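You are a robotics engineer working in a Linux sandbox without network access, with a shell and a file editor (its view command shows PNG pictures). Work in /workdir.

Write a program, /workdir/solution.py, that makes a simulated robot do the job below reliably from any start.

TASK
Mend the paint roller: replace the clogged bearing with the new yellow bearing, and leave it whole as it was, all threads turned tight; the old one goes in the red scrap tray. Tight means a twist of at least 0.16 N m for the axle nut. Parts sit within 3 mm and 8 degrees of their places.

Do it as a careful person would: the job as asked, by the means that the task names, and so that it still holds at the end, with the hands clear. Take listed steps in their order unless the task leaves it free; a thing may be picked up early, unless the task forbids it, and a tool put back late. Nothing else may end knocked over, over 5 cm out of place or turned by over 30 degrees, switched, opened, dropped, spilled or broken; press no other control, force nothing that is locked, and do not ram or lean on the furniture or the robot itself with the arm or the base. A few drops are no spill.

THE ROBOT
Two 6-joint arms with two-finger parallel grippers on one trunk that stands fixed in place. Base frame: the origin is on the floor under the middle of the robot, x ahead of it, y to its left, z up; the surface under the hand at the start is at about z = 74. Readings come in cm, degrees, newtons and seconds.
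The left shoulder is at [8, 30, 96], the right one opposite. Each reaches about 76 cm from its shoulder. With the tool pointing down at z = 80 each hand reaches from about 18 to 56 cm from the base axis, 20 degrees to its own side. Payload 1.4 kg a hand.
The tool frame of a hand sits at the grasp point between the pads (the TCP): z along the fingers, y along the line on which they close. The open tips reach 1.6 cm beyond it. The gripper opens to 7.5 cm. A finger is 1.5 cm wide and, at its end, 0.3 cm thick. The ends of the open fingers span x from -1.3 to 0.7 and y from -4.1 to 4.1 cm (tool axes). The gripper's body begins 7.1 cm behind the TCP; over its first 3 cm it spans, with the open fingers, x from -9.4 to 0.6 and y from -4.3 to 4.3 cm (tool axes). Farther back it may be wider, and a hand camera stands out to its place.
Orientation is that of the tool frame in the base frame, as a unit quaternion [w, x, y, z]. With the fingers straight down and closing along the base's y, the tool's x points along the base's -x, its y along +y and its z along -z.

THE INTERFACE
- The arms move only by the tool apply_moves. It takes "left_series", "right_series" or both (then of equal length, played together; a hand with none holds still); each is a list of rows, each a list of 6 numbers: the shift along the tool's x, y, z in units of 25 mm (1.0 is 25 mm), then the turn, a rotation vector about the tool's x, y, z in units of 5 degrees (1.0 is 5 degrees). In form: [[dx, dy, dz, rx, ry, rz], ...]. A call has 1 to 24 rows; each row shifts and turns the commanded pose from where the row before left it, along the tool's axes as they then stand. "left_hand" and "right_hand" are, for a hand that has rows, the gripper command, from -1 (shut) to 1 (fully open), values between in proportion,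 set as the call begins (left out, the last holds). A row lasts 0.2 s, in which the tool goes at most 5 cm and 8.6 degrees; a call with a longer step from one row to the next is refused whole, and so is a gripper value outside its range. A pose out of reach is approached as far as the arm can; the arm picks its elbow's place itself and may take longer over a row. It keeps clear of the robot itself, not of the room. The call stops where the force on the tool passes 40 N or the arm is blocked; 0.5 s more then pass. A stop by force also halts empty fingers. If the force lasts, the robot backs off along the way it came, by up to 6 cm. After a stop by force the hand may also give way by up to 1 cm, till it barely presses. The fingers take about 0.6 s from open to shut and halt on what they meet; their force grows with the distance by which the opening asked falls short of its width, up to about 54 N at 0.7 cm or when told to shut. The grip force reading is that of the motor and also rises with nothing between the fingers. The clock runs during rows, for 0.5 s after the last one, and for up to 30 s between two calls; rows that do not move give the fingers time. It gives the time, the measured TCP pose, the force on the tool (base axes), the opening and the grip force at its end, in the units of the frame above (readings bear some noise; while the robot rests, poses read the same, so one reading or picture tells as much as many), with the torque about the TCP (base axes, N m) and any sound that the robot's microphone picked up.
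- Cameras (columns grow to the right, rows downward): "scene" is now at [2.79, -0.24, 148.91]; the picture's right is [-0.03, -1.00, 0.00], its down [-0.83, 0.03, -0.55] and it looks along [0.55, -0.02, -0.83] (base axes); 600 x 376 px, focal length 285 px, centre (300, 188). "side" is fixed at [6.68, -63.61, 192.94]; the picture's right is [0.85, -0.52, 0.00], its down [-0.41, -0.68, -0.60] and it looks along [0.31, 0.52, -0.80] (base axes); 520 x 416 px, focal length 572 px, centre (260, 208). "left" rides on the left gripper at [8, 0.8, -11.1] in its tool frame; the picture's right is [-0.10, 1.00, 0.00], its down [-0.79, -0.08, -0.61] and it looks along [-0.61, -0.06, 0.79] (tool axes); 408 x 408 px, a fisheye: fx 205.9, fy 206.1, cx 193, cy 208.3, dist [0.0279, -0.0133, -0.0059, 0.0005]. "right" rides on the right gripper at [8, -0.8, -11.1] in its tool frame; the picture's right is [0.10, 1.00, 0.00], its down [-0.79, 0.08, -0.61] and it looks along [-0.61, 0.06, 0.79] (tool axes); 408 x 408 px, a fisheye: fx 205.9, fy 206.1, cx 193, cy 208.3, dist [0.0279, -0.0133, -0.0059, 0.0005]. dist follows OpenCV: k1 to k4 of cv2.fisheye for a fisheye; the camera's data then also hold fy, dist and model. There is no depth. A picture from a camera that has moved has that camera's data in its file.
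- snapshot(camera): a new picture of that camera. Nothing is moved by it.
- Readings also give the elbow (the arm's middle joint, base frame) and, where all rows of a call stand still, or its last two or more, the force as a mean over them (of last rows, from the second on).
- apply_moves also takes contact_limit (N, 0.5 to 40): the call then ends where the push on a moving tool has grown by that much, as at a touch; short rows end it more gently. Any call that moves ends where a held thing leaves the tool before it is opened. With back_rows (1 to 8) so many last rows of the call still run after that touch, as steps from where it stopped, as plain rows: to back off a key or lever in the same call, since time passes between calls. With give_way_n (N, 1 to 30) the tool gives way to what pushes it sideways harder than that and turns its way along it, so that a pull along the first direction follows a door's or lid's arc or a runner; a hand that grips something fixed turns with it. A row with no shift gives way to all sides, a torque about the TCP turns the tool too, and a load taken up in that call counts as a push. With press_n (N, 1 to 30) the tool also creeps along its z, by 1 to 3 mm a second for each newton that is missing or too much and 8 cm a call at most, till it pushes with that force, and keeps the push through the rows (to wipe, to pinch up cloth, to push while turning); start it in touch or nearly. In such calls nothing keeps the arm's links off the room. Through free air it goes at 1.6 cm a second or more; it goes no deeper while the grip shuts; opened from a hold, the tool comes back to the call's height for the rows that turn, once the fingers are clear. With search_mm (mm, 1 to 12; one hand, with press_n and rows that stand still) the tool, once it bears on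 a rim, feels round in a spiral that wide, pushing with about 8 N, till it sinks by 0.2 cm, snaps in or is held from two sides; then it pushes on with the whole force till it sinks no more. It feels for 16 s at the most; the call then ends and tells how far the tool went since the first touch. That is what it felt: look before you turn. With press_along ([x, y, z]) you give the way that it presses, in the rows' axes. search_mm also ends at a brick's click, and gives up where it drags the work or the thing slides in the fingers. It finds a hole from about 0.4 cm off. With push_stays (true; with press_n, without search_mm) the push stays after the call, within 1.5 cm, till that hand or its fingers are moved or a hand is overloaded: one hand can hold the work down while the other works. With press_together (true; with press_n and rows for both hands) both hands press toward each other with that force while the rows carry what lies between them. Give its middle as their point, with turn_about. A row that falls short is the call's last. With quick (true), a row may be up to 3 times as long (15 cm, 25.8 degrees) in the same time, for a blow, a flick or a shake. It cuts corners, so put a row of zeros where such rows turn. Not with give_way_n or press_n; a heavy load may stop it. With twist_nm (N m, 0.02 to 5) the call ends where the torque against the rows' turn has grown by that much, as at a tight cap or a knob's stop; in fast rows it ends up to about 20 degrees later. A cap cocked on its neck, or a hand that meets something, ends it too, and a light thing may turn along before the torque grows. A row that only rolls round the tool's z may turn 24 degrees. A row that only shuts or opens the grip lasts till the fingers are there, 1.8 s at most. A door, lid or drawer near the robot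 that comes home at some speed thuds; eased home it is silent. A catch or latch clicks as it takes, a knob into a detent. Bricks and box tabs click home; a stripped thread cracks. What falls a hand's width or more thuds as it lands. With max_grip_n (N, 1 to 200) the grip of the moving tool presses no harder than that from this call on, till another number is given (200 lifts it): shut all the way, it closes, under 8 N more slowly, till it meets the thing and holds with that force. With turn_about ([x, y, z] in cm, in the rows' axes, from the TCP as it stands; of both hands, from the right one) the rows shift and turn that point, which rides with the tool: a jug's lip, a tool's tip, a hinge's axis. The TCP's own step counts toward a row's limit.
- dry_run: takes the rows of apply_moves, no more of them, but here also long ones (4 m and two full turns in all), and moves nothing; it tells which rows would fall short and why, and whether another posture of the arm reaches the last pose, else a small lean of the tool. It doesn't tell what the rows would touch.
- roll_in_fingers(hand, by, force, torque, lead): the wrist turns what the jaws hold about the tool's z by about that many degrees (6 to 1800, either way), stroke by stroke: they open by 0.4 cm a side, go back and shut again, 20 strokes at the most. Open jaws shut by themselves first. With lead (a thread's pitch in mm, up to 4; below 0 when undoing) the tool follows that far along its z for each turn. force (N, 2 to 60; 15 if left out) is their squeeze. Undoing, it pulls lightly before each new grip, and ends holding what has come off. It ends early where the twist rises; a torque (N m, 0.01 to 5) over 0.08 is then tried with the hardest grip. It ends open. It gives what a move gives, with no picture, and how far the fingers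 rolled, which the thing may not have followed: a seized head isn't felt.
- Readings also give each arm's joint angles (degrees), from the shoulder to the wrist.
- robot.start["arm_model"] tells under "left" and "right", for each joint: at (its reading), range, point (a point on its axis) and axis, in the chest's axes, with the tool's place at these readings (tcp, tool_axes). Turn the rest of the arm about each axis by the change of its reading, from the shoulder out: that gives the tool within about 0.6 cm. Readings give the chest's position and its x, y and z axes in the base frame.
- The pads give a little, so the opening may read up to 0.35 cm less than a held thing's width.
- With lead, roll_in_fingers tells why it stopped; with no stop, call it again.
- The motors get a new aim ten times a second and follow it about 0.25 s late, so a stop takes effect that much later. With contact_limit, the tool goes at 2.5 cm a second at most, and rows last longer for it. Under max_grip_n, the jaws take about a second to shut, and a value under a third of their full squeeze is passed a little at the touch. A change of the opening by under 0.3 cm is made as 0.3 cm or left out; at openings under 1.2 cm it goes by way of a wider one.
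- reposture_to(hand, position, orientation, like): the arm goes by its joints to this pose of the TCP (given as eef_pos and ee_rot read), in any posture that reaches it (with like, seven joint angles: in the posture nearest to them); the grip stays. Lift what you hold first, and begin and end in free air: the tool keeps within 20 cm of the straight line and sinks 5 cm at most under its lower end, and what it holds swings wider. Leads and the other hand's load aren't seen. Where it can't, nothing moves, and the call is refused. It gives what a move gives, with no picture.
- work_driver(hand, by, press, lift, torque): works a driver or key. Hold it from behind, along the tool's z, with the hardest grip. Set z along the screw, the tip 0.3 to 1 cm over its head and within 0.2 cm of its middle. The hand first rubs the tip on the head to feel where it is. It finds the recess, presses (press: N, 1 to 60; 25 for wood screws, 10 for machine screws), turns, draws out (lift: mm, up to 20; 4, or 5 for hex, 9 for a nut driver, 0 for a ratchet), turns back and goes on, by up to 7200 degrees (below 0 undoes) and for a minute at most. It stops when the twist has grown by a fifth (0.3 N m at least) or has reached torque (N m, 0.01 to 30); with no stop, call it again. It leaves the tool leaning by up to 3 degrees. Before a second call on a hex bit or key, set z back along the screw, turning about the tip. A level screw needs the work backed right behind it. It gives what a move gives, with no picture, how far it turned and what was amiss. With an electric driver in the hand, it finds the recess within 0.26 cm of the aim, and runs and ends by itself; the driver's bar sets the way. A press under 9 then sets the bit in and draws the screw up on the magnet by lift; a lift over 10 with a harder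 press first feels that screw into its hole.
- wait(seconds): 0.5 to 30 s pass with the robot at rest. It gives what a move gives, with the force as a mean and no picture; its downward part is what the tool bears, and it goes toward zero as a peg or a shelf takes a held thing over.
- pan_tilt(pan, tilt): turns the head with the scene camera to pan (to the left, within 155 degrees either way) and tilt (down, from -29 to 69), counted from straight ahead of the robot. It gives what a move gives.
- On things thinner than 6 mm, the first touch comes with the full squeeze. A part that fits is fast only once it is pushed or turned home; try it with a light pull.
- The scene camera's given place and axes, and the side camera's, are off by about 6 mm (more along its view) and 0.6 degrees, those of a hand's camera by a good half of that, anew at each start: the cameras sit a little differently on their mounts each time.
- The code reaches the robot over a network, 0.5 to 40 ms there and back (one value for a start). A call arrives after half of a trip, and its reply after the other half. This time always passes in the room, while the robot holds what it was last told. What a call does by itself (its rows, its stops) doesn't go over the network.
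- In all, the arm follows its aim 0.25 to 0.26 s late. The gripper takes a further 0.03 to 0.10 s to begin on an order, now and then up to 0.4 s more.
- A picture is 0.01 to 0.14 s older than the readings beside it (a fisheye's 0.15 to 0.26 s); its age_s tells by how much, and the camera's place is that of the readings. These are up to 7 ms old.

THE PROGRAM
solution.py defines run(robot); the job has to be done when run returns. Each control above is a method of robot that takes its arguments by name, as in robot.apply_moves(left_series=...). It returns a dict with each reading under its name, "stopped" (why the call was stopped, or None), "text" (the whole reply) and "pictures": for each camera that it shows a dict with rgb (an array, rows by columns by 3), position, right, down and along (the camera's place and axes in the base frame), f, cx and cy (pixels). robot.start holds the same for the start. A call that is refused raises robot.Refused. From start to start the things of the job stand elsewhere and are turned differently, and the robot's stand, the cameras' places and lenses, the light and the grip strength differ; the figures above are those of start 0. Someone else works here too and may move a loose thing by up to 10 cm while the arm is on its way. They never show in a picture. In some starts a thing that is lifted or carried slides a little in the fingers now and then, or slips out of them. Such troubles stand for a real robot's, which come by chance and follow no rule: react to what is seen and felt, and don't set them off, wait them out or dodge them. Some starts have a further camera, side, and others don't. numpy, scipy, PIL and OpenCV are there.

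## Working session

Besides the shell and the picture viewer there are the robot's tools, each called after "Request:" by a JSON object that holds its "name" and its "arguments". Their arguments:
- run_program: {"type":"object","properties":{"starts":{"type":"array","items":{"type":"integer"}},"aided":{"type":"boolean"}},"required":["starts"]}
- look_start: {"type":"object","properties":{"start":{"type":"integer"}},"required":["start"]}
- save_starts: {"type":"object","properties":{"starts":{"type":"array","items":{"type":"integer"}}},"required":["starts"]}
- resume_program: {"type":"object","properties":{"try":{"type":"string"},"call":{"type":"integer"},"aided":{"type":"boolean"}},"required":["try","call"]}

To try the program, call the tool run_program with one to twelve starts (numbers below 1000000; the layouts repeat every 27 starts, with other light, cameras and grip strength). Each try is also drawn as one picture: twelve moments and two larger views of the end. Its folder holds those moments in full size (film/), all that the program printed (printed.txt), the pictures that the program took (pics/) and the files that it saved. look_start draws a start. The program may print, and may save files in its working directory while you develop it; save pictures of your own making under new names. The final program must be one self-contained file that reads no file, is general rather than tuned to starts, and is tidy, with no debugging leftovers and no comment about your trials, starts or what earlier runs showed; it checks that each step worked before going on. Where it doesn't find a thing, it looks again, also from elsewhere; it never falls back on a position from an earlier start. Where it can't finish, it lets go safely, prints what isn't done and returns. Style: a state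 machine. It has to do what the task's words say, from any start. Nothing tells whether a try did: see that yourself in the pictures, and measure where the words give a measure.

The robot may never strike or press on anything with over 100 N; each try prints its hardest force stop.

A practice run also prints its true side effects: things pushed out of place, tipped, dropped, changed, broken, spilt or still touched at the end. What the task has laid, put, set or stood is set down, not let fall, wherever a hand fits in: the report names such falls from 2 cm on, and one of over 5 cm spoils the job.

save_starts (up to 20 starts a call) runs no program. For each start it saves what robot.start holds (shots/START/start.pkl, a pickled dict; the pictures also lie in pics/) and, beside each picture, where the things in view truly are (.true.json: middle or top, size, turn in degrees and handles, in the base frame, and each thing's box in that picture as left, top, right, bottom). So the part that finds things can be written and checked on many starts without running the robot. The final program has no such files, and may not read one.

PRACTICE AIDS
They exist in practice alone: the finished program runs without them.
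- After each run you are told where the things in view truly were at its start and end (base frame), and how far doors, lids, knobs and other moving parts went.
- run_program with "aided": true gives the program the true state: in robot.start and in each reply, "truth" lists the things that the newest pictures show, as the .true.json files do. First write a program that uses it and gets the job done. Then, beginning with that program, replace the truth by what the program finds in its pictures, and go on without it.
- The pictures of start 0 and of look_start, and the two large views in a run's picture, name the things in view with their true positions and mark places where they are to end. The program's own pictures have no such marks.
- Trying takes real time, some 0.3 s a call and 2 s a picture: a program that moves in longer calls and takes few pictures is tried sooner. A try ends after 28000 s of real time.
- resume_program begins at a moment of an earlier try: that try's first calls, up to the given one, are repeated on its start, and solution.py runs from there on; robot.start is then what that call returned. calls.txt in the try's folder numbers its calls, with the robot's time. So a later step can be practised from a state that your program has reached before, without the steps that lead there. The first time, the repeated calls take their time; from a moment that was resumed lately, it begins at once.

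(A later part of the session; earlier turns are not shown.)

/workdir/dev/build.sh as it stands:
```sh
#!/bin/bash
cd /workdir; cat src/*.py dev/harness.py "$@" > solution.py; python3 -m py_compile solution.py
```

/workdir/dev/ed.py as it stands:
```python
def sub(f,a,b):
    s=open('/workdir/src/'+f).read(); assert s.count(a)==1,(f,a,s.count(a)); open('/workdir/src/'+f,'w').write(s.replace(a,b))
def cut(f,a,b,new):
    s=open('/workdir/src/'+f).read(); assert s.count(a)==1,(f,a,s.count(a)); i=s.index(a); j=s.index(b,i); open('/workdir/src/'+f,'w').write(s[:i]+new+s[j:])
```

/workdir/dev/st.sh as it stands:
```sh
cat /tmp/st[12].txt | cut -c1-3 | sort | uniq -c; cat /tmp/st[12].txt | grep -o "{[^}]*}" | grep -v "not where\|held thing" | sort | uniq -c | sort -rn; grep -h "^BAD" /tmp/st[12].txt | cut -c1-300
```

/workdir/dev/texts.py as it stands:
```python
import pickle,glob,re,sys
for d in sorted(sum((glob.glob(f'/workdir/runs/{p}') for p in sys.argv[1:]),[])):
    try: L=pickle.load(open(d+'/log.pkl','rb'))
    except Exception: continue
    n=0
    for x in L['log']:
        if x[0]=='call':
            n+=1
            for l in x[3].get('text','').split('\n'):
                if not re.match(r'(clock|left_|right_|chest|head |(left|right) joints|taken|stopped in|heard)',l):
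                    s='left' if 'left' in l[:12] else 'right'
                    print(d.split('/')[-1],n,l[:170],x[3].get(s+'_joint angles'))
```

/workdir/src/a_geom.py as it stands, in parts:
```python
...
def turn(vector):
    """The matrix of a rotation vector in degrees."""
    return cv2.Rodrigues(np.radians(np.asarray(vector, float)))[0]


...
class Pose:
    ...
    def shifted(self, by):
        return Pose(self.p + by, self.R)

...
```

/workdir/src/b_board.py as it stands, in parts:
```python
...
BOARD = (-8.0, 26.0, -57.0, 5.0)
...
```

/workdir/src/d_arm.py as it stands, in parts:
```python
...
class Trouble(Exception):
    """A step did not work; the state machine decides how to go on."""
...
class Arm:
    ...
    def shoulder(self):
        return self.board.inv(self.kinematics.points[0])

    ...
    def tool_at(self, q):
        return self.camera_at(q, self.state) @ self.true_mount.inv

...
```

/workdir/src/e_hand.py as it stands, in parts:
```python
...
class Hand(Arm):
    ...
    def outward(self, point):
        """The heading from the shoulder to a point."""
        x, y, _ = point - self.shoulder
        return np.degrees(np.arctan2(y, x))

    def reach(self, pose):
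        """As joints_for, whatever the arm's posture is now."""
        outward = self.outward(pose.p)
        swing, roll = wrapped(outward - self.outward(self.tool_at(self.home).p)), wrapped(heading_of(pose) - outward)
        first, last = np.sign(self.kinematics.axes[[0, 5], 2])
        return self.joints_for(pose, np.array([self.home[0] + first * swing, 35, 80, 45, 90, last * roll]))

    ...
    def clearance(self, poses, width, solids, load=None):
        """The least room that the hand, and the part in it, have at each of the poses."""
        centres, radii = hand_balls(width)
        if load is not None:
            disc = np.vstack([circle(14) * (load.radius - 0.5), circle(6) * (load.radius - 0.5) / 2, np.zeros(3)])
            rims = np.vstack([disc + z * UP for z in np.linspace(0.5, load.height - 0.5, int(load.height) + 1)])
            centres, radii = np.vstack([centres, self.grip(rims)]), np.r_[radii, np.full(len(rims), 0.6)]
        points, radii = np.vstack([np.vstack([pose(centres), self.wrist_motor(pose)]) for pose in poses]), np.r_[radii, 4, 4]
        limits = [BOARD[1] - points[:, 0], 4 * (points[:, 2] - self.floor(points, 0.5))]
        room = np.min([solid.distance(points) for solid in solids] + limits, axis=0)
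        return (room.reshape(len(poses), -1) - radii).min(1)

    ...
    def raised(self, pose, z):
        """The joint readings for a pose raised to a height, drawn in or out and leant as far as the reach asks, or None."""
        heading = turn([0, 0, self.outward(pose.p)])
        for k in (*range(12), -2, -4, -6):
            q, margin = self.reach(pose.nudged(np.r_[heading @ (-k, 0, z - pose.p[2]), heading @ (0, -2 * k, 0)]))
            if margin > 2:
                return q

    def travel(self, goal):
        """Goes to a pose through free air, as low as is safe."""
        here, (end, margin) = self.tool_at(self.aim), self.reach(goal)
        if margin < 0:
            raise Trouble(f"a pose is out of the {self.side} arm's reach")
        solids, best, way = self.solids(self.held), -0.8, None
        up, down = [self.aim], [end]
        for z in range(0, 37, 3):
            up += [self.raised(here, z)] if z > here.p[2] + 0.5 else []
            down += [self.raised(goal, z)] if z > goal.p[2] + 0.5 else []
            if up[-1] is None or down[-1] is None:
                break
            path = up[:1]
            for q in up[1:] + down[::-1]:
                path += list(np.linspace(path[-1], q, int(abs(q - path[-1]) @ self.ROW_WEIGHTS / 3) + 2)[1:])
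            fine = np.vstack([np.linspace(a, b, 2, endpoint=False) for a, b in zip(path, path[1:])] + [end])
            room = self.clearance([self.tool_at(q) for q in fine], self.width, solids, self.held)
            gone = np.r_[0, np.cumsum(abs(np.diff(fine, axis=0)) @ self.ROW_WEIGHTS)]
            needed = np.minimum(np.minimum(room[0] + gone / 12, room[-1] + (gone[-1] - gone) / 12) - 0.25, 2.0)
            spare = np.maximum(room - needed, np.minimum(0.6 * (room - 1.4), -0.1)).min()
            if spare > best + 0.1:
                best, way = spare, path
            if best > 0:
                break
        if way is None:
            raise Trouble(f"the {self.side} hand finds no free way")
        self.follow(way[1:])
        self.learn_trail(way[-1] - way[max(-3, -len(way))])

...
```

View /tmp/m.png

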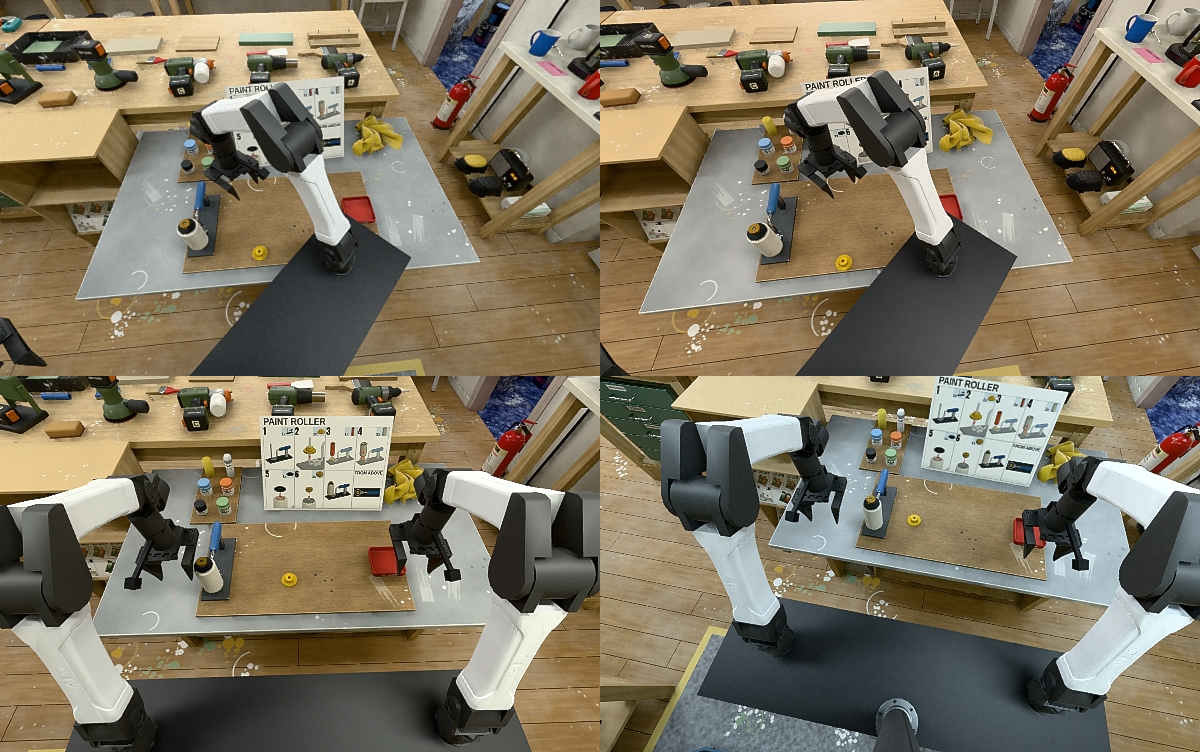

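```bash
cd /workdir; python3 - <<'E'
exec(open('/workdir/dev/ed.py').read())
cut('e_hand.py','''    def travel(self, goal):''','''            fine = np''','''    def ways_to(self, goal, end):
        """Ways to a pose as lists of joint readings: ever higher ones, then such as pass nearer to the shoulder."""
        here = self.tool_at(self.aim)
        for inward in (0, 9):
            up, down = [self.aim], [end]
            for z in range(0, 37, 3):
                up += [self.raised(here, z)] if z > here.p[2] + 0.5 else []
                down += [self.raised(goal, z)] if z > goal.p[2] + 0.5 else []
                if up[-1] is None or down[-1] is None:
                    break
                halfway = self.tool_at((up[-1] + down[-1]) / 2)
                halfway = halfway.shifted(turn([0, 0, self.outward(halfway.p)]) @ (-inward, 0, 0))
                between = [self.raised(halfway, halfway.p[2])] if inward else []
                if all(q is not None for q in between):
                    yield up + between + down[::-1]

    def travel(self, goal):
        """Goes to a pose through free air, as low as is safe."""
        end, margin = self.reach(goal)
        if margin < 0:
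            raise Trouble(f"a pose is out of the {self.side} arm's reach")
        solids, best, way = self.solids(self.held), -0.8, None
        for corners in self.ways_to(goal, end):
            path = corners[:1]
            for q in corners[1:]:
                path += list(np.linspace(path[-1], q, int(abs(q - path[-1]) @ self.ROW_WEIGHTS / 3) + 2)[1:])
''')
sub('e_hand.py','''        limits = [BOARD[1] - points[:, 0], ''','''        behind = BOARD[1] - points[:, 0]           # other things stand behind the board
        limits = [behind, ''')
E
rm -f /tmp/st*.txt; (python3 dev/mock.py stress 2076,2086,2111,2067,2120,2121,2122,2123,2124,2125,2126,2127,2128,2129,2130, > /tmp/st1.txt 2>&1 &); timeout 570 python3 dev/mock.py stress 2131 2150 > /tmp/st2.txt 2>&1; bash dev/st.sh; head -4 /tmp/st1.txt | cut -c1-300
```

```text
     34 OK 
      1 {left hand cannot get at new bearing.}
OK  66 2076 ['move_clo'] right 492 calls 17s r:nut>8,-20 r:end>13,-14 r:sle>15,-24 r:clo>4,-14 MOVED clo 7.7,-11.5 {clogged bearing is not where it was.} r:clo>8,-52 DONE | 0.4 3.0 3.5 12.9 14.0
OK  40 2086 ['move_clo'] right 493 calls 16s r:nut>-5,-12 r:end>10,-16 r:sle>15,-9 r:clo>2,-14 MOVED clo 5.9,-21.9 {clogged bearing is not where it was.} r:clo>8,-52 DONE | 0.4 3.0 3.5 12.9 14.0
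OK  66 2111 [] right 482 calls 15s r:nut>7,-20 r:end>11,-13 r:sle>15,-22 r:clo>2,-13 r:clo>8,-52 DONE | 0.4 3.0 3.5 12.9 14.0
OK  48 2067 ['move_new'] left 510 calls 48s l:nut>-1,-17 l:end>2,-9 l:sle>-4,-12 l:clo>-4,-26 MOVED new 14.3,-9.7 {new bearing is not where it was.} l:new>4,-16 r:clo>8,-52 DONE | 0.4 3.0 3.5 12.9 14.0
```

```bash
cd /workdir; echo "CENTRED = 0.07" > dev/x4.py; dev/build.sh dev/x4.py; rm -rf old/src_036; cp -r src old/src_036; cat dev/summ.sh
```

```text
#!/bin/bash
cd /workdir; for d in runs/$1*; do echo "== $d: $(grep -c 'after tap' $d/out.txt) taps; $(grep -o '^\[[0-9]*\] \(unscrew\|take_off\|put_on\|seat\|screw_on\|tighten\|scrap\|finish\|search\|give_up\)' $d/out.txt | sed 's/\[//; s/\] \(...\).*/\1/' | tr '\n' ' ')"; grep "STOP\|SOUND\|Trouble\|Error\|Not done" $d/out.txt | grep -v "stopped in row.*torque grew" | cut -c1-130 | head -${2:-8}; done
```

Request:
{"name": "run_program", "arguments": {"starts": [42,44,57,66,67,41,47,49,51,52,53,93], "aided": true}}

```text
start 42: the program ran to its end; ended at 1321 s after 806 calls; force stops 0; side effects: none; picture: runs/036_start42/film.png
truly, at the start (base frame, cm): new yellow bearing middle [39.8, 6.5, 75.7], turned -14.0 degrees; short roller sleeve middle [43.0, 23.0, 83.3], turned -90.0 degrees; black end bearing middle [43.0, 23.0, 88.3], turned -90.0 degrees; axle nut middle [43.0, 23.0, 89.7], turned -90.0 degrees; clogged bearing middle [43.0, 23.0, 78.7], turned -90.0 degrees; roller scrap top [51.0, -28.5, 75.3], turned -90.0 degrees; red scrap tray middle [51.0, -28.5, 76.0], turned -90.0 degrees; clamped roller frame middle [50.7, 23.0, 82.6], turned -90.0 degrees; roller work board middle [52.0, -3.0, 74.4], turned -90.0 degrees; wax pot middle [74.7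, 32.0, 77.1], turned -90.0 degrees; green touch-up pot middle [74.7, 24.0, 77.5], turned -90.0 degrees
truly, at the end (base frame, cm): new yellow bearing middle [43.1, 23.0, 78.7], turned -35.0 degrees; short roller sleeve middle [42.9, 23.0, 83.3], turned -98.0 degrees; black end bearing middle [43.0, 22.9, 88.4], turned -81.0 degrees; axle nut middle [43.0, 23.0, 89.7], turned 127.0 degrees; clogged bearing middle [50.9, -28.7, 76.1], turned -89.0 degrees; roller scrap top [51.0, -28.5, 75.3], turned -90.0 degrees; red scrap tray middle [51.0, -28.5, 76.0], turned -90.0 degrees; clamped roller frame middle [50.8, 23.0, 82.6], turned -90.0 degrees

start 44: the program ran to its end; ended at 1444 s after 885 calls; force stops 0; side effects: none; picture: runs/036_start44/film.png
truly, at the start (base frame, cm): new yellow bearing middle [33.7, 7.9, 75.7], turned -143.0 degrees; short roller sleeve middle [38.0, 23.0, 83.3], turned -90.0 degrees; black end bearing middle [38.0, 23.0, 88.3], turned -90.0 degrees; axle nut middle [38.0, 23.0, 89.7], turned -90.0 degrees; clogged bearing middle [38.0, 23.0, 78.7], turned -90.0 degrees; roller scrap top [46.0, -28.5, 75.3], turned -90.0 degrees; red scrap tray middle [46.0, -28.5, 76.0], turned -90.0 degrees; clamped roller frame middle [45.7, 23.0, 82.6], turned -90.0 degrees; roller work board middle [47.0, -3.0, 74.4], turned -90.0 degrees; wax pot middle [69.7, 32.0, 77.1], turned -90.0 degrees; green touch-up pot middle [69.7, 24.0, 77.5], turned -90.0 degrees; blue touch-up pot middle [79.7, 32.0, 77.5], turned -90.0 degrees; orange touch-up pot middle [79.7, 24.0, 77.5], turned -90.0 degrees; touch-up goods board middle [79.7, 28.0, 74.4], turned -90.0 degrees
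truly, at the end (base frame, cm): new yellow bearing middle [38.0, 23.0, 78.7], turned 24.0 degrees; short roller sleeve middle [37.7, 23.0, 83.3], turned -100.0 degrees; black end bearing middle [38.0, 23.0, 88.3], turned -82.0 degrees; axle nut middle [38.0, 23.0, 89.7], turned 174.0 degrees; clogged bearing middle [45.8, -28.6, 76.1], turned -126.0 degrees; roller scrap top [46.0, -28.5, 75.3], turned -90.0 degrees; red scrap tray middle [46.0, -28.5, 76.0], turned -90.0 degrees; clamped roller frame middle [45.8, 23.0, 82.6], turned -90.0 degrees

start 57: the program ran to its end; ended at 1375 s after 862 calls; force stops 0; side effects: none; picture: runs/036_start57/film.png
truly, at the start (base frame, cm): new yellow bearing middle [44.4, -0.1, 75.7], turned 132.0 degrees; short roller sleeve middle [48.0, 18.0, 83.3], turned -90.0 degrees; black end bearing middle [48.0, 18.0, 88.3], turned -90.0 degrees; axle nut middle [48.0, 18.0, 89.7], turned -90.0 degrees; clogged bearing middle [48.0, 18.0, 78.7], turned -90.0 degrees; roller scrap top [56.0, -33.5, 75.3], turned -90.0 degrees; red scrap tray middle [56.0, -33.5, 76.0], turned -90.0 degrees; clamped roller frame middle [55.7, 18.0, 82.6], turned -90.0 degrees; roller work board middle [57.0, -8.0, 74.4], turned -90.0 degrees; wax pot middle [79.7, 27.0, 77.1], turned -90.0 degrees; green touch-up pot middle [79.7, 19.0, 77.5], turned -90.0 degrees
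truly, at the end (base frame, cm): new yellow bearing middle [48.0, 18.1, 78.7], turned -18.0 degrees; short roller sleeve middle [47.9, 18.0, 83.3], turned -89.0 degrees; black end bearing middle [48.0, 18.1, 88.3], turned -84.0 degrees; axle nut middle [48.0, 18.1, 89.7], turned -77.0 degrees; clogged bearing middle [55.6, -34.1, 76.1], turned -7.0 degrees; roller scrap top [56.0, -33.5, 75.3], turned -90.0 degrees; red scrap tray middle [56.0, -33.5, 76.0], turned -90.0 degrees; clamped roller frame middle [55.8, 18.0, 82.6], turned -90.0 degrees

start 66: the program ran to its end; ended at 1834 s after 1251 calls; force stops 0; side effects: none; picture: runs/036_start66/film.png
truly, at the start (base frame, cm): new yellow bearing middle [27.6, -20.5, 75.7], turned -169.0 degrees; short roller sleeve middle [43.1, -10.6, 83.3], turned -135.0 degrees; black end bearing middle [43.1, -10.6, 88.3], turned -135.0 degrees; axle nut middle [43.1, -10.6, 89.7], turned -135.0 degrees; clogged bearing middle [43.1, -10.6, 78.7], turned -135.0 degrees; roller scrap top [12.4, -52.7, 75.3], turned -135.0 degrees; roller work board middle [31.1, -35.4, 74.4], turned -135.0 degrees; clamped roller frame middle [48.6, -16.1, 82.6], turned -135.0 degrees; green touch-up pot middle [66.3, -32.3, 77.5], turned -135.0 degrees; wax pot middle [71.9, -26.7, 77.1], turned -135.0 degrees; roller leaflet middle [51.7, -62.2, 87.3], turned -131.0 degrees; orange touch-up pot middle [73.3, -39.4, 77.5], turned -135.0 degrees; red scrap tray middle [12.4, -52.7, 76.0], turned -135.0 degrees; touch-up goods board middle [76.2, -36.6, 74.4], turned -135.0 degrees; blue touch-up pot middle [79.0, -33.7, 77.5], turned -135.0 degrees; filler stick middle [80.4, -46.5, 79.3], turned -135.0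 degrees
truly, at the end (base frame, cm): new yellow bearing middle [43.1, -10.6, 78.7], turned -159.0 degrees; short roller sleeve middle [42.9, -10.6, 83.3], turned -134.0 degrees; black end bearing middle [43.1, -10.6, 88.3], turned -127.0 degrees; axle nut middle [43.2, -10.6, 89.7], turned -128.0 degrees; clogged bearing middle [12.1, -52.3, 76.1], turned 70.0 degrees; roller scrap top [12.4, -52.7, 75.3], turned -135.0 degrees; roller work board middle [31.1, -35.4, 74.4], turned -135.0 degrees; roller leaflet middle [51.7, -62.2, 87.3], turned -131.0 degrees; red scrap tray middle [12.4, -52.7, 76.0], turned -135.0 degrees; clamped roller frame middle [48.6, -16.1, 82.6], turned -135.0 degrees; green touch-up pot middle [66.3, -32.3, 77.5], turned -135.0 degrees

start 67: the program ran to its end; ended at 1482 s after 966 calls; force stops 0; side effects: none; picture: runs/036_start67/film.png
truly, at the start (base frame, cm): new yellow bearing middle [29.1, -16.9, 75.7], turned 135.0 degrees; short roller sleeve middle [46.7, -7.1, 83.3], turned -135.0 degrees; black end bearing middle [46.7, -7.1, 88.3], turned -135.0 degrees; axle nut middle [46.7, -7.1, 89.7], turned -135.0 degrees; clogged bearing middle [46.7, -7.1, 78.7], turned -135.0 degrees; roller scrap top [15.9, -49.1, 75.3], turned -135.0 degrees; roller work board middle [34.6, -31.8, 74.4], turned -135.0 degrees; clamped roller frame middle [52.1, -12.6, 82.6], turned -135.0 degrees; roller leaflet middle [54.3, -58.8, 87.3], turned -129.0 degrees; green touch-up pot middle [69.8, -28.8, 77.5], turned -135.0 degrees; red scrap tray middle [15.9, -49.1, 76.0], turned -135.0 degrees; wax pot middle [75.4, -23.1, 77.1], turned -135.0 degrees; orange touch-up pot middle [76.9, -35.9, 77.5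], turned -135.0 degrees; touch-up goods board middle [79.7, -33.0, 74.4], turned -135.0 degrees; blue touch-up pot middle [82.5, -30.2, 77.5], turned -135.0 degrees
truly, at the end (base frame, cm): new yellow bearing middle [46.6, -7.1, 78.7], turned -158.0 degrees; short roller sleeve middle [46.6, -7.1, 83.3], turned -138.0 degrees; black end bearing middle [46.6, -7.1, 88.3], turned -110.0 degrees; axle nut middle [46.7, -7.1, 89.7], turned -132.0 degrees; clogged bearing middle [15.5, -49.5, 76.1], turned -161.0 degrees; roller scrap top [15.9, -49.2, 75.3], turned -135.0 degrees; red scrap tray middle [15.9, -49.2, 76.0], turned -135.0 degrees; roller leaflet middle [54.3, -58.8, 87.3], turned -129.0 degrees; roller work board middle [34.7, -31.8, 74.4], turned -135.0 degrees; yellow duster middle [30.6, -84.6, 76.3], its own corners [[28.9, -72.7, 74.1], [25.1, -80.7, 74.1], [18.1, -86.6, 74.6], [38.4, -85.7, 74.1]], 26% lying open; clamped roller frame middle [52.2, -12.5, 82.6], turned -135.0 degrees

start 41: the program ran to its end; ended at 1396 s after 882 calls; force stops 0; side effects: none; picture: runs/036_start41/film.png
truly, at the start (base frame, cm): new yellow bearing middle [49.5, 10.9, 75.7], turned 29.0 degrees; short roller sleeve middle [48.0, 23.0, 83.3], turned -90.0 degrees; black end bearing middle [48.0, 23.0, 88.3], turned -90.0 degrees; axle nut middle [48.0, 23.0, 89.7], turned -90.0 degrees; clogged bearing middle [48.0, 23.0, 78.7], turned -90.0 degrees; roller scrap top [56.0, -28.5, 75.3], turned -90.0 degrees; red scrap tray middle [56.0, -28.5, 76.0], turned -90.0 degrees; clamped roller frame middle [55.7, 23.0, 82.6], turned -90.0 degrees; roller work board middle [57.0, -3.0, 74.4], turned -90.0 degrees; wax pot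 middle [79.7, 32.0, 77.1], turned -90.0 degrees; green touch-up pot middle [79.7, 24.0, 77.5], turned -90.0 degrees
truly, at the end (base frame, cm): new yellow bearing middle [47.9, 23.0, 78.7], turned 22.0 degrees; short roller sleeve middle [47.8, 23.2, 83.3], turned -107.0 degrees; black end bearing middle [48.0, 23.0, 88.3], turned -79.0 degrees; axle nut middle [48.0, 23.0, 89.7], turned -125.0 degrees; clogged bearing middle [56.3, -28.3, 76.1], turned 172.0 degrees; roller scrap top [56.0, -28.5, 75.3], turned -90.0 degrees; red scrap tray middle [56.0, -28.5, 76.0], turned -90.0 degrees; clamped roller frame middle [55.7, 23.0, 82.6], turned -90.0 degrees

start 47: the program ran to its end; ended at 1212 s after 740 calls; force stops 0; side effects: none; picture: runs/036_start47/film.png
truly, at the start (base frame, cm): new yellow bearing middle [41.7, 10.7, 75.7], turned 93.0 degrees; short roller sleeve middle [48.0, 23.0, 83.3], turned -90.0 degrees; black end bearing middle [48.0, 23.0, 88.3], turned -90.0 degrees; axle nut middle [48.0, 23.0, 89.7], turned -90.0 degrees; clogged bearing middle [48.0, 23.0, 78.7], turned -90.0 degrees; roller scrap top [56.0, -28.5, 75.3], turned -90.0 degrees; red scrap tray middle [56.0, -28.5, 76.0], turned -90.0 degrees; clamped roller frame middle [55.7, 23.0, 82.6], turned -90.0 degrees; roller work board middle [57.0, -3.0, 74.4], turned -90.0 degrees; wax pot middle [79.7, 32.0, 77.1], turned -90.0 degrees; green touch-up pot middle [79.7, 24.0, 77.5], turned -90.0 degrees
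truly, at the end (base frame, cm): new yellow bearing middle [48.0, 23.0, 78.7], turned 81.0 degrees; short roller sleeve middle [47.9, 22.9, 83.3], turned -99.0 degrees; black end bearing middle [48.0, 23.0, 88.3], turned -78.0 degrees; axle nut middle [48.0, 23.0, 89.7], turned 166.0 degrees; clogged bearing middle [55.9, -28.6, 76.1], turned -102.0 degrees; roller scrap top [56.0, -28.5, 75.3], turned -90.0 degrees; red scrap tray middle [56.0, -28.5, 76.0], turned -90.0 degrees; clamped roller frame middle [55.7, 23.0, 82.6], turned -90.0 degrees

start 49: the program ran to its end; ended at 1451 s after 920 calls; force stops 0; side effects: none; picture: runs/036_start49/film.png
truly, at the start (base frame, cm): new yellow bearing middle [43.1, 14.4, 75.7], turned -36.0 degrees; short roller sleeve middle [43.0, 33.0, 83.3], turned -90.0 degrees; black end bearing middle [43.0, 33.0, 88.3], turned -90.0 degrees; axle nut middle [43.0, 33.0, 89.7], turned -90.0 degrees; clogged bearing middle [43.0, 33.0, 78.7], turned -90.0 degrees; roller scrap top [51.0, -18.5, 75.3], turned -90.0 degrees; red scrap tray middle [51.0, -18.5, 76.0], turned -90.0 degrees; roller work board middle [52.0, 7.0, 74.4], turned -90.0 degrees; clamped roller frame middle [50.7, 33.0, 82.6], turned -90.0 degrees
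truly, at the end (base frame, cm): new yellow bearing middle [43.0, 33.0, 78.7], turned 95.0 degrees; short roller sleeve middle [42.8, 32.9, 83.3], turned -95.0 degrees; black end bearing middle [43.0, 32.9, 88.3], turned -111.0 degrees; axle nut middle [43.0, 33.0, 89.7], turned -130.0 degrees; clogged bearing middle [50.6, -18.9, 76.1], turned 97.0 degrees; roller scrap top [51.0, -18.5, 75.3], turned -90.0 degrees; red scrap tray middle [51.0, -18.5, 76.0], turned -90.0 degrees

start 51: the program ran to its end; ended at 1217 s after 757 calls; force stops 0; side effects: none; picture: runs/036_start51/film.png
truly, at the start (base frame, cm): new yellow bearing middle [50.2, 6.3, 75.7], turned -93.0 degrees; short roller sleeve middle [48.0, 28.0, 83.3], turned -90.0 degrees; black end bearing middle [48.0, 28.0, 88.3], turned -90.0 degrees; axle nut middle [48.0, 28.0, 89.7], turned -90.0 degrees; clogged bearing middle [48.0, 28.0, 78.7], turned -90.0 degrees; roller scrap top [56.0, -23.5, 75.3], turned -90.0 degrees; red scrap tray middle [56.0, -23.5, 76.0], turned -90.0 degrees; roller work board middle [57.0, 2.0, 74.4], turned -90.0 degrees
truly, at the end (base frame, cm): new yellow bearing middle [48.1, 28.0, 78.7], turned -69.0 degrees; short roller sleeve middle [48.0, 27.9, 83.3], turned -96.0 degrees; black end bearing middle [48.0, 28.0, 88.3], turned -69.0 degrees; axle nut middle [48.0, 28.0, 89.7], turned -79.0 degrees; clogged bearing middle [55.7, -23.9, 76.1], turned -100.0 degrees; roller scrap top [56.0, -23.5, 75.3], turned -90.0 degrees; red scrap tray middle [56.0, -23.5, 76.0], turned -90.0 degrees

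start 52: the program ran to its end; ended at 1259 s after 818 calls; force stops 0; side effects: none; picture: runs/036_start52/film.png
truly, at the start (base frame, cm): new yellow bearing middle [45.2, -4.6, 75.7], turned 104.0 degrees; short roller sleeve middle [48.0, 18.0, 83.3], turned -90.0 degrees; black end bearing middle [48.0, 18.0, 88.3], turned -90.0 degrees; axle nut middle [48.0, 18.0, 89.7], turned -90.0 degrees; clogged bearing middle [48.0, 18.0, 78.7], turned -90.0 degrees; roller scrap top [56.0, -33.5, 75.3], turned -90.0 degrees; red scrap tray middle [56.0, -33.5, 76.0], turned -90.0 degrees; clamped roller frame middle [55.7, 18.0, 82.6], turned -90.0 degrees; roller work board middle [57.0, -8.0, 74.4], turned -90.0 degrees; wax pot middle [79.7, 27.0, 77.1], turned -90.0 degrees; green touch-up pot middle [79.7, 19.0, 77.5], turned -90.0 degrees
truly, at the end (base frame, cm): new yellow bearing middle [48.0, 18.0, 78.7], turned 124.0 degrees; short roller sleeve middle [47.9, 17.9, 83.3], turned -111.0 degrees; black end bearing middle [48.0, 18.0, 88.3], turned -82.0 degrees; axle nut middle [48.0, 18.0, 89.7], turned -109.0 degrees; clogged bearing middle [56.0, -33.7, 76.1], turned 161.0 degrees; roller scrap top [56.0, -33.5, 75.3], turned -90.0 degrees; red scrap tray middle [56.0, -33.5, 76.0], turned -90.0 degrees; clamped roller frame middle [55.7, 18.0, 82.6], turned -90.0 degrees

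start 53: the program ran to its end; ended at 2373 s after 1628 calls; force stops 0; side effects: none; picture: runs/036_start53/film.png
truly, at the start (base frame, cm): new yellow bearing middle [53.9, 5.4, 75.7], turned 112.0 degrees; short roller sleeve middle [48.0, 23.0, 83.3], turned -90.0 degrees; black end bearing middle [48.0, 23.0, 88.3], turned -90.0 degrees; axle nut middle [48.0, 23.0, 89.7], turned -90.0 degrees; clogged bearing middle [48.0, 23.0, 78.7], turned -90.0 degrees; roller scrap top [56.0, -28.5, 75.3], turned -90.0 degrees; red scrap tray middle [56.0, -28.5, 76.0], turned -90.0 degrees; clamped roller frame middle [55.7, 23.0, 82.6], turned -90.0 degrees; roller work board middle [57.0, -3.0, 74.4], turned -90.0 degrees; wax pot middle [79.7, 32.0, 77.1], turned -90.0 degrees; green touch-up pot middle [79.7, 24.0, 77.5], turned -90.0 degrees
truly, at the end (base frame, cm): new yellow bearing middle [48.0, 23.1, 78.7], turned 125.0 degrees; short roller sleeve middle [48.0, 23.0, 83.3], turned -96.0 degrees; black end bearing middle [48.0, 23.1, 88.3], turned -77.0 degrees; axle nut middle [48.0, 23.0, 89.7], turned -168.0 degrees; clogged bearing middle [44.1, -2.2, 75.7], turned 29.0 degrees; roller scrap top [56.0, -28.5, 75.3], turned -90.0 degrees; red scrap tray middle [56.0, -28.5, 76.0], turned -90.0 degrees; clamped roller frame middle [55.8, 23.0, 82.6], turned -90.0 degrees

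start 93: the program ran to its end; ended at 1450 s after 855 calls; force stops 0; side effects: none; picture: runs/036_start93/film.png
truly, at the start (base frame, cm): new yellow bearing middle [27.6, -20.5, 75.7], turned -169.0 degrees; short roller sleeve middle [43.1, -10.6, 83.3], turned -135.0 degrees; black end bearing middle [43.1, -10.6, 88.3], turned -135.0 degrees; axle nut middle [43.1, -10.6, 89.7], turned -135.0 degrees; clogged bearing middle [43.1, -10.6, 78.7], turned -135.0 degrees; roller scrap top [12.4, -52.7, 75.3], turned -135.0 degrees; roller work board middle [31.1, -35.4, 74.4], turned -135.0 degrees; clamped roller frame middle [48.6, -16.1, 82.6], turned -135.0 degrees; green touch-up pot middle [66.3, -32.3, 77.5], turned -135.0 degrees; wax pot middle [71.9, -26.7, 77.1], turned -135.0 degrees; roller leaflet middle [51.7, -62.2, 87.3], turned -131.0 degrees; orange touch-up pot middle [73.3, -39.4, 77.5], turned -135.0 degrees; red scrap tray middle [12.4, -52.7, 76.0], turned -135.0 degrees; touch-up goods board middle [76.2, -36.6, 74.4], turned -135.0 degrees; blue touch-up pot middle [79.0, -33.7, 77.5], turned -135.0 degrees; filler stick middle [80.4, -46.5, 79.3], turned -135.0 degrees
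truly, at the end (base frame, cm): new yellow bearing middle [43.1, -10.7, 78.8], turned 39.0 degrees; short roller sleeve middle [43.0, -10.9, 83.4], turned -131.0 degrees; black end bearing middle [43.1, -10.7, 88.4], turned -118.0 degrees; axle nut middle [43.1, -10.6, 89.7], turned -138.0 degrees; clogged bearing middle [12.3, -52.6, 76.1], turned 128.0 degrees; roller scrap top [12.4, -52.7, 75.3], turned -135.0 degrees; roller work board middle [31.1, -35.4, 74.4], turned -135.0 degrees; roller leaflet middle [51.7, -62.2, 87.3], turned -131.0 degrees; red scrap tray middle [12.4, -52.7, 76.0], turned -135.0 degrees; clamped roller frame middle [48.6, -16.1, 82.6], turned -135.0 degrees; green touch-up pot middle [66.3, -32.3, 77.5], turned -135.0 degrees
```

```bash
cd /workdir; bash dev/summ.sh 036 6; python3 dev/texts.py '036*' | cut -c1-200 | head; for s in 44 41 93 47; do echo == $s; sed -n '/centre_sleeve/,/\] scrap/p' runs/036_start$s/out.txt | cut -c1-200; done
```

```text
== runs/036_start41: 5 taps; 24sea 27uns 188tak 219tak 261tak 295put 347sea 365put 441sea 462put 497sea 523put 572scr 711tig 806scr 879fin 
[711] STOPPED stopped in row 6 (left hand): the held thing left the tool; the commanded pose is now the measured one
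== runs/036_start42: 4 taps; 24sea 27uns 192tak 226tak 269tak 302put 359sea 372put 417sea 442put 460sea 463put 496sea 545put 582scr 704tig 742scr 803fin 
[448] Trouble: the end bearing is not where it was.
== runs/036_start44: 4 taps; 25sea 28uns 201tak 235tak 278tak 312put 365sea 386put 427sea 439put 477sea 490put 553scr 685tig 780scr 882fin 
[685] STOPPED stopped in row 21 (left hand): the held thing left the tool; the commanded pose is now the measured one
== runs/036_start47: 4 taps; 24sea 27uns 209tak 241tak 281tak 317put 352sea 365put 405sea 419put 452sea 477put 512scr 655tig 676scr 737fin 
== runs/036_start49: 4 taps; 25sea 28uns 200tak 231tak 273tak 308put 383sea 407put 460sea 485put 513sea 539put 567scr 700tig 795scr 837sea 843scr 917fin 
[700] STOPPED stopped in row 23 (left hand): the held thing left the tool; the commanded pose is now the measured one
[823] Trouble: the clogged bearing is not where it was.
== runs/036_start51: 4 taps; 25sea 28uns 177tak 208tak 245tak 277put 319sea 336put 376sea 393put 425sea 474put 507scr 639tig 691scr 754fin 
== runs/036_start52: 4 taps; 25sea 28uns 221tak 253tak 293tak 326put 367sea 395put 450sea 462put 520sea 545put 608scr 731tig 753scr 815fin 
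== runs/036_start53: 4 taps; 24sea 27uns 196tak 229tak 266tak 299put 374sea 412put 463sea 478put 518sea 557put 600scr 762tig 793scr 858sea 858scr 923sea 923scr 988sea 988scr 1053sea 1053scr 1118sea 1118scr 1183sea 1183scr 1248sea 1248scr 1313sea 1313scr 1378sea 1378scr 1443sea 1443scr 1508sea 1508scr 1573sea 1573scr 1626giv 
[762] STOPPED stopped in row 16 (left hand): the held thing left the tool; the commanded pose is now the measured one
[846] Trouble: the right hand's camera does not make out the board.
[911] Trouble: the right hand's camera does not make out the board.
[976] Trouble: the right hand's camera does not make out the board.
[1041] Trouble: the right hand's camera does not make out the board.
[1106] Trouble: the right hand's camera does not make out the board.
== runs/036_start57: 4 taps; 25sea 28uns 239tak 270tak 312tak 346put 383sea 398put 437sea 457put 476sea 482put 525sea 525put 552sea 567put 599scr 764tig 797scr 859fin 
[463] Trouble: the end bearing is not where it was.
[513] Trouble: the end bearing does not stand where it was set down.
== runs/036_start66: 21 taps; 25sea 28uns 191tak 225tak 279tak 350put 407sea 425put 485sea 507put 562sea 580put 943scr 1081tig 1177scr 1247fin 
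[1081] STOPPED stopped in row 19 (right hand): the held thing left the tool; the commanded pose is now the measured one
== runs/036_start67: 7 taps; 25sea 28uns 214tak 248tak 283tak 319put 440sea 478put 528sea 545put 594sea 607put 641scr 798tig 899scr 962fin 
== runs/036_start93: 4 taps; 25sea 28uns 172tak 205tak 247tak 284put 327sea 340put 387sea 408put 449sea 478put 531scr 671tig 766scr 793sea 796scr 851fin 
[671] STOPPED stopped in row 20 (right hand): the held thing left the tool; the commanded pose is now the measured one
[782] Trouble: the clogged bearing is not where it was.
== 44
[714] centre_sleeve
[716]      fit nut [-0.14  0.03 14.02] tilt 0.1 moved [-0.1   0.02 -0.  ] agree 0.87 col 0.92 | err [-0.14  0.03 -0.03] tilt 0 foot 14.0
[716]      fit sleeve [-0.19 -0.01  3.49] tilt 0.2 moved [-0.15 -0.03 -0.01] agree 0.89 col 0.95 | err [-0.11 -0.01  0.04] tilt 0 foot 3.5
[718]     after turn_wrist tcp [-0.5   0.37 18.84] lag [ 0.3 -0.  -0.1 -0.7 -0.8 -0.2] F [-2.3, 0.1, -1.5] T [0.03, -0.09, 0.07] w 7.5 0.0
[731]       settle 12 calls [ 0.51 -0.22 -0.14] -> [ 0.38 -0.03 -0.17] 1.1 deg
[733]     after shut tcp [-0.58  0.22 12.67] lag [ 0.   0.1 -0.3 -0.8  0.2  0. ] F [0.9, -0.3, 0.3] T [-0.05, -0.04, -0.03] w 5.57 8.7
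[738]      fit nut [-0.11  0.03 14.01] tilt 0.0 moved [-0.08  0.05 -0.01] agree 0.80 col 0.89 | err [-0.11  0.03 -0.04] tilt 0 foot 14.0
[738]      fit sleeve [-0.31 -0.04  3.49] tilt 0.6 moved [-0.27 -0.02 -0.01] agree 0.84 col 0.96 | err [-0.15 -0.01  0.04] tilt 0 foot 3.5
[740]     after turn_wrist tcp [-0.5   0.41 18.66] lag [ 0.4 -0.8 -0.4 -0.8 -0.6 -0.3] F [-0.5, 0.9, -2.2] T [0.03, -0.08, 0.06] w 7.48 0.1
[753]       settle 12 calls [ 0.55 -0.21 -0.06] -> [ 0.36 -0.12 -0.07] 0.9 deg
[755]     after shut tcp [-0.53  0.31 12.57] lag [ 0.1  0.1 -0.3 -0.9 -0.1  0.1] F [0.1, -0.8, -0.1] T [-0.02, -0.01, -0.02] w 5.49 6.4
[760]      fit nut [-0.09  0.01 14.02] tilt 0.0 moved [-0.04  0.03 -0.  ] agree 0.77 col 0.90 | err [-0.09  0.01 -0.03] tilt 0 foot 14.0
[760]      fit sleeve [-0.33 -0.03  3.48] tilt 0.2 moved [-0.29 -0.01 -0.02] agree 0.90 col 0.95 | err [-0.04 -0.01  0.03] tilt 0 foot 3.5
[762]     after turn_wrist tcp [-0.34  0.34 18.67] lag [ 0.3 -0.7 -0.2 -0.7 -0.7 -0.5] F [-0.1, 0.5, -2.2] T [0.06, -0.09, 0.04] w 7.5 0.1
[775]       settle 12 calls [ 0.46 -0.18 -0.21] -> [ 0.45 -0.15 -0.21] 1.4 deg
[777]     after shut tcp [-0.41  0.32 12.72] lag [ 0.1  0.1 -0.3 -0.7 -0.1  0.2] F [-0.3, 0.0, -0.5] T [0.03, -0.03, -0.01] w 5.6 7.3
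[780] scrap
== 41
[740] centre_sleeve
[742]      fit nut [-0.13  0.02 14.03] tilt 0.1 moved [-0.09  0.01 -0.01] agree 0.88 col 0.87 | err [-0.13  0.02 -0.02] tilt 0 foot 14.0
[742]      fit sleeve [-0.24 -0.    3.48] tilt 0.6 moved [-0.2  -0.01 -0.02] agree 0.89 col 0.97 | err [-0.19 -0.01  0.03] tilt 0 foot 3.5
[744]     after turn_wrist tcp [-0.47  0.49 18.48] lag [ 0.2 -0.4 -0.2 -0.2 -1.4 -0.3] F [-5.9, 1.4, -3.1] T [0.06, -0.07, 0.06] w 7.49 0.1
[757]       settle 12 calls [ 0.31 -0.36 -0.28] -> [ 0.37 -0.42 -0.07] 0.5 deg
[759]     after shut tcp [-0.52  0.59 12.57] lag [ 0.2 -0.1 -0.  -0.6 -0.6 -0. ] F [-1.4, -0.5, -0.3] T [-0.05, -0.04, 0.01] w 5.42 8.9
[764]      fit nut [-0.11  0.01 14.02] tilt 0.0 moved [-0.06  0.03 -0.02] agree 0.80 col 0.87 | err [-0.11  0.01 -0.03] tilt 0 foot 14.0
[764]      fit sleeve [-0.33  0.1   3.48] tilt 0.5 moved [-0.27  0.12 -0.02] agree 0.90 col 0.95 | err [-0.05  0.03  0.03] tilt 0 foot 3.5
[766]     after turn_wrist tcp [-0.5   0.19 18.43] lag [-0.2 -0.6 -0.1 -0.6 -0.5  0.3] F [-7.2, 0.7, -2.9] T [-0.08, -0.03, -0.03] w 7.49 0.1
[779]       settle 12 calls [ 0.27 -0.37 -0.22] -> [ 0.25 -0.44  0.07] 0.8 deg
[781]     after shut tcp [-0.45  0.24 12.45] lag [ 0.1 -0.  -0.  -0.3 -0.8 -0. ] F [0.4, -0.3, -0.1] T [-0.06, -0.03, 0.0] w 5.42 11.8
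[786]      fit nut [-0.1  -0.03 14.03] tilt 0.0 moved [-0.07 -0.04 -0.01] agree 0.81 col 0.85 | err [-0.1  -0.03 -0.02] tilt 0 foot 14.0
[786]      fit sleeve [-0.28  0.15  3.49] tilt 0.3 moved [-0.26  0.15 -0.01] agree 0.82 col 0.94 | err [-0.01  0.04  0.04] tilt 0 foot 3.5
[788]     after turn_wrist tcp [-0.25  0.27 18.63] lag [ 0.3 -0.8  0.2 -1.2 -1.4 -0.3] F [3.5, -0.7, 1.2] T [0.06, 0.06, 0.0] w 7.49 0.0
[801]       settle 12 calls [ 0.2  -0.37 -0.23] -> [ 0.12 -0.38 -0.18] 0.9 deg
[803]     after shut tcp [-0.32  0.29 12.69] lag [-0.   0.  -0.1 -0.4 -0.4  0. ] F [2.3, -1.3, -0.2] T [-0.04, 0.02, 0.01] w 5.49 12.2
[806] scrap
== 93
[700] centre_sleeve
[702]      fit nut [ 0.06  0.03 14.11] tilt 0.0 moved [0.05 0.04 0.  ] agree 0.86 col 0.38 | err [0.12 0.01 0.06] tilt 0 foot 14.0
[702]      fit sleeve [ 0.21 -0.16  3.49] tilt 0.6 moved [ 0.19 -0.15 -0.01] agree 0.87 col 0.96 | err [ 0.07 -0.02  0.04] tilt 0 foot 3.5
[704]     after turn_wrist tcp [-0.25 -0.34 18.87] lag [-0.2 -0.3 -0.  -0.8  0.9  0.7] F [4.6, 2.1, 0.8] T [0.06, 0.06, 0.13] w 7.47 0.0
[717]       settle 12 calls [ 0.25  0.46 -0.38] -> [ 0.23  0.39 -0.06] 0.8 deg
[719]     after shut tcp [-0.4  -0.53 12.57] lag [-0.1 -0.1 -0.3 -1.1  0.1  0. ] F [-1.4, -1.0, 0.0] T [0.03, -0.04, 0.03] w 5.56 10.6
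[724]      fit nut [ 0.01 -0.   14.11] tilt 0.0 moved [-0.01  0.01  0.  ] agree 0.78 col 0.79 | err [ 0.06 -0.02  0.06] tilt 0 foot 14.0
[724]      fit sleeve [ 0.13 -0.31  3.49] tilt 0.4 moved [ 0.11 -0.3  -0.01] agree 0.81 col 0.92 | err [ 0.01 -0.06 -0.06] tilt 0 foot 3.5
[726]     after turn_wrist tcp [-0.32 -0.38 18.59] lag [-0.3 -1.   0.  -0.6  0.7  0.6] F [-1.5, 0.8, -0.8] T [0.07, 0.0, 0.07] w 7.45 0.1
[739]       settle 12 calls [ 0.24  0.53 -0.34] -> [ 0.13  0.51 -0.09] 1.2 deg
[741]     after shut tcp [-0.4  -0.39 12.63] lag [-0.1 -0.1 -0.3 -0.6  0.3 -0. ] F [-0.4, 0.7, 0.0] T [0.03, -0.02, 0.0] w 5.31 12.8
[746]      fit nut [-0.    0.01 14.11] tilt 0.0 moved [-0.02  0.02 -0.  ] agree 0.86 col 0.83 | err [ 0.05 -0.01  0.06] tilt 0 foot 14.0
[746]      fit sleeve [ 0.21 -0.28  3.5 ] tilt 0.3 moved [ 0.2  -0.26 -0.  ] agree 0.83 col 0.90 | err [ 0.03  0.07 -0.05] tilt 0 foot 3.5
[748]     after turn_wrist tcp [-0.28 -0.46 18.65] lag [ 0.1 -0.8 -0.1 -1.7 -0.6 -0.6] F [2.7, 1.5, 0.6] T [-0.06, 0.01, -0.08] w 7.51 0.1
[761]       settle 12 calls [ 0.35  0.5  -0.38] -> [ 0.17  0.46 -0.03] 1.0 deg
[763]     after shut tcp [-0.4  -0.42 12.64] lag [-0.  -0.1 -0.2 -0.8  0.3 -0. ] F [1.4, 0.9, -0.2] T [0.03, -0.04, 0.04] w 5.56 8.8
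[766] scrap
== 47
[674] centre_sleeve
[676]      fit nut [-0.13 -0.   14.07] tilt 0.0 moved [-0.09  0.01 -0.  ] agree 0.89 col 0.91 | err [-0.13 -0.    0.02] tilt 0 foot 14.0
[676]      fit sleeve [-0.1  -0.04  3.48] tilt 0.2 moved [-0.06 -0.02 -0.02] agree 0.94 col 0.95 | err [-0.02  0.07  0.03] tilt 0 foot 3.5
[676] scrap
```

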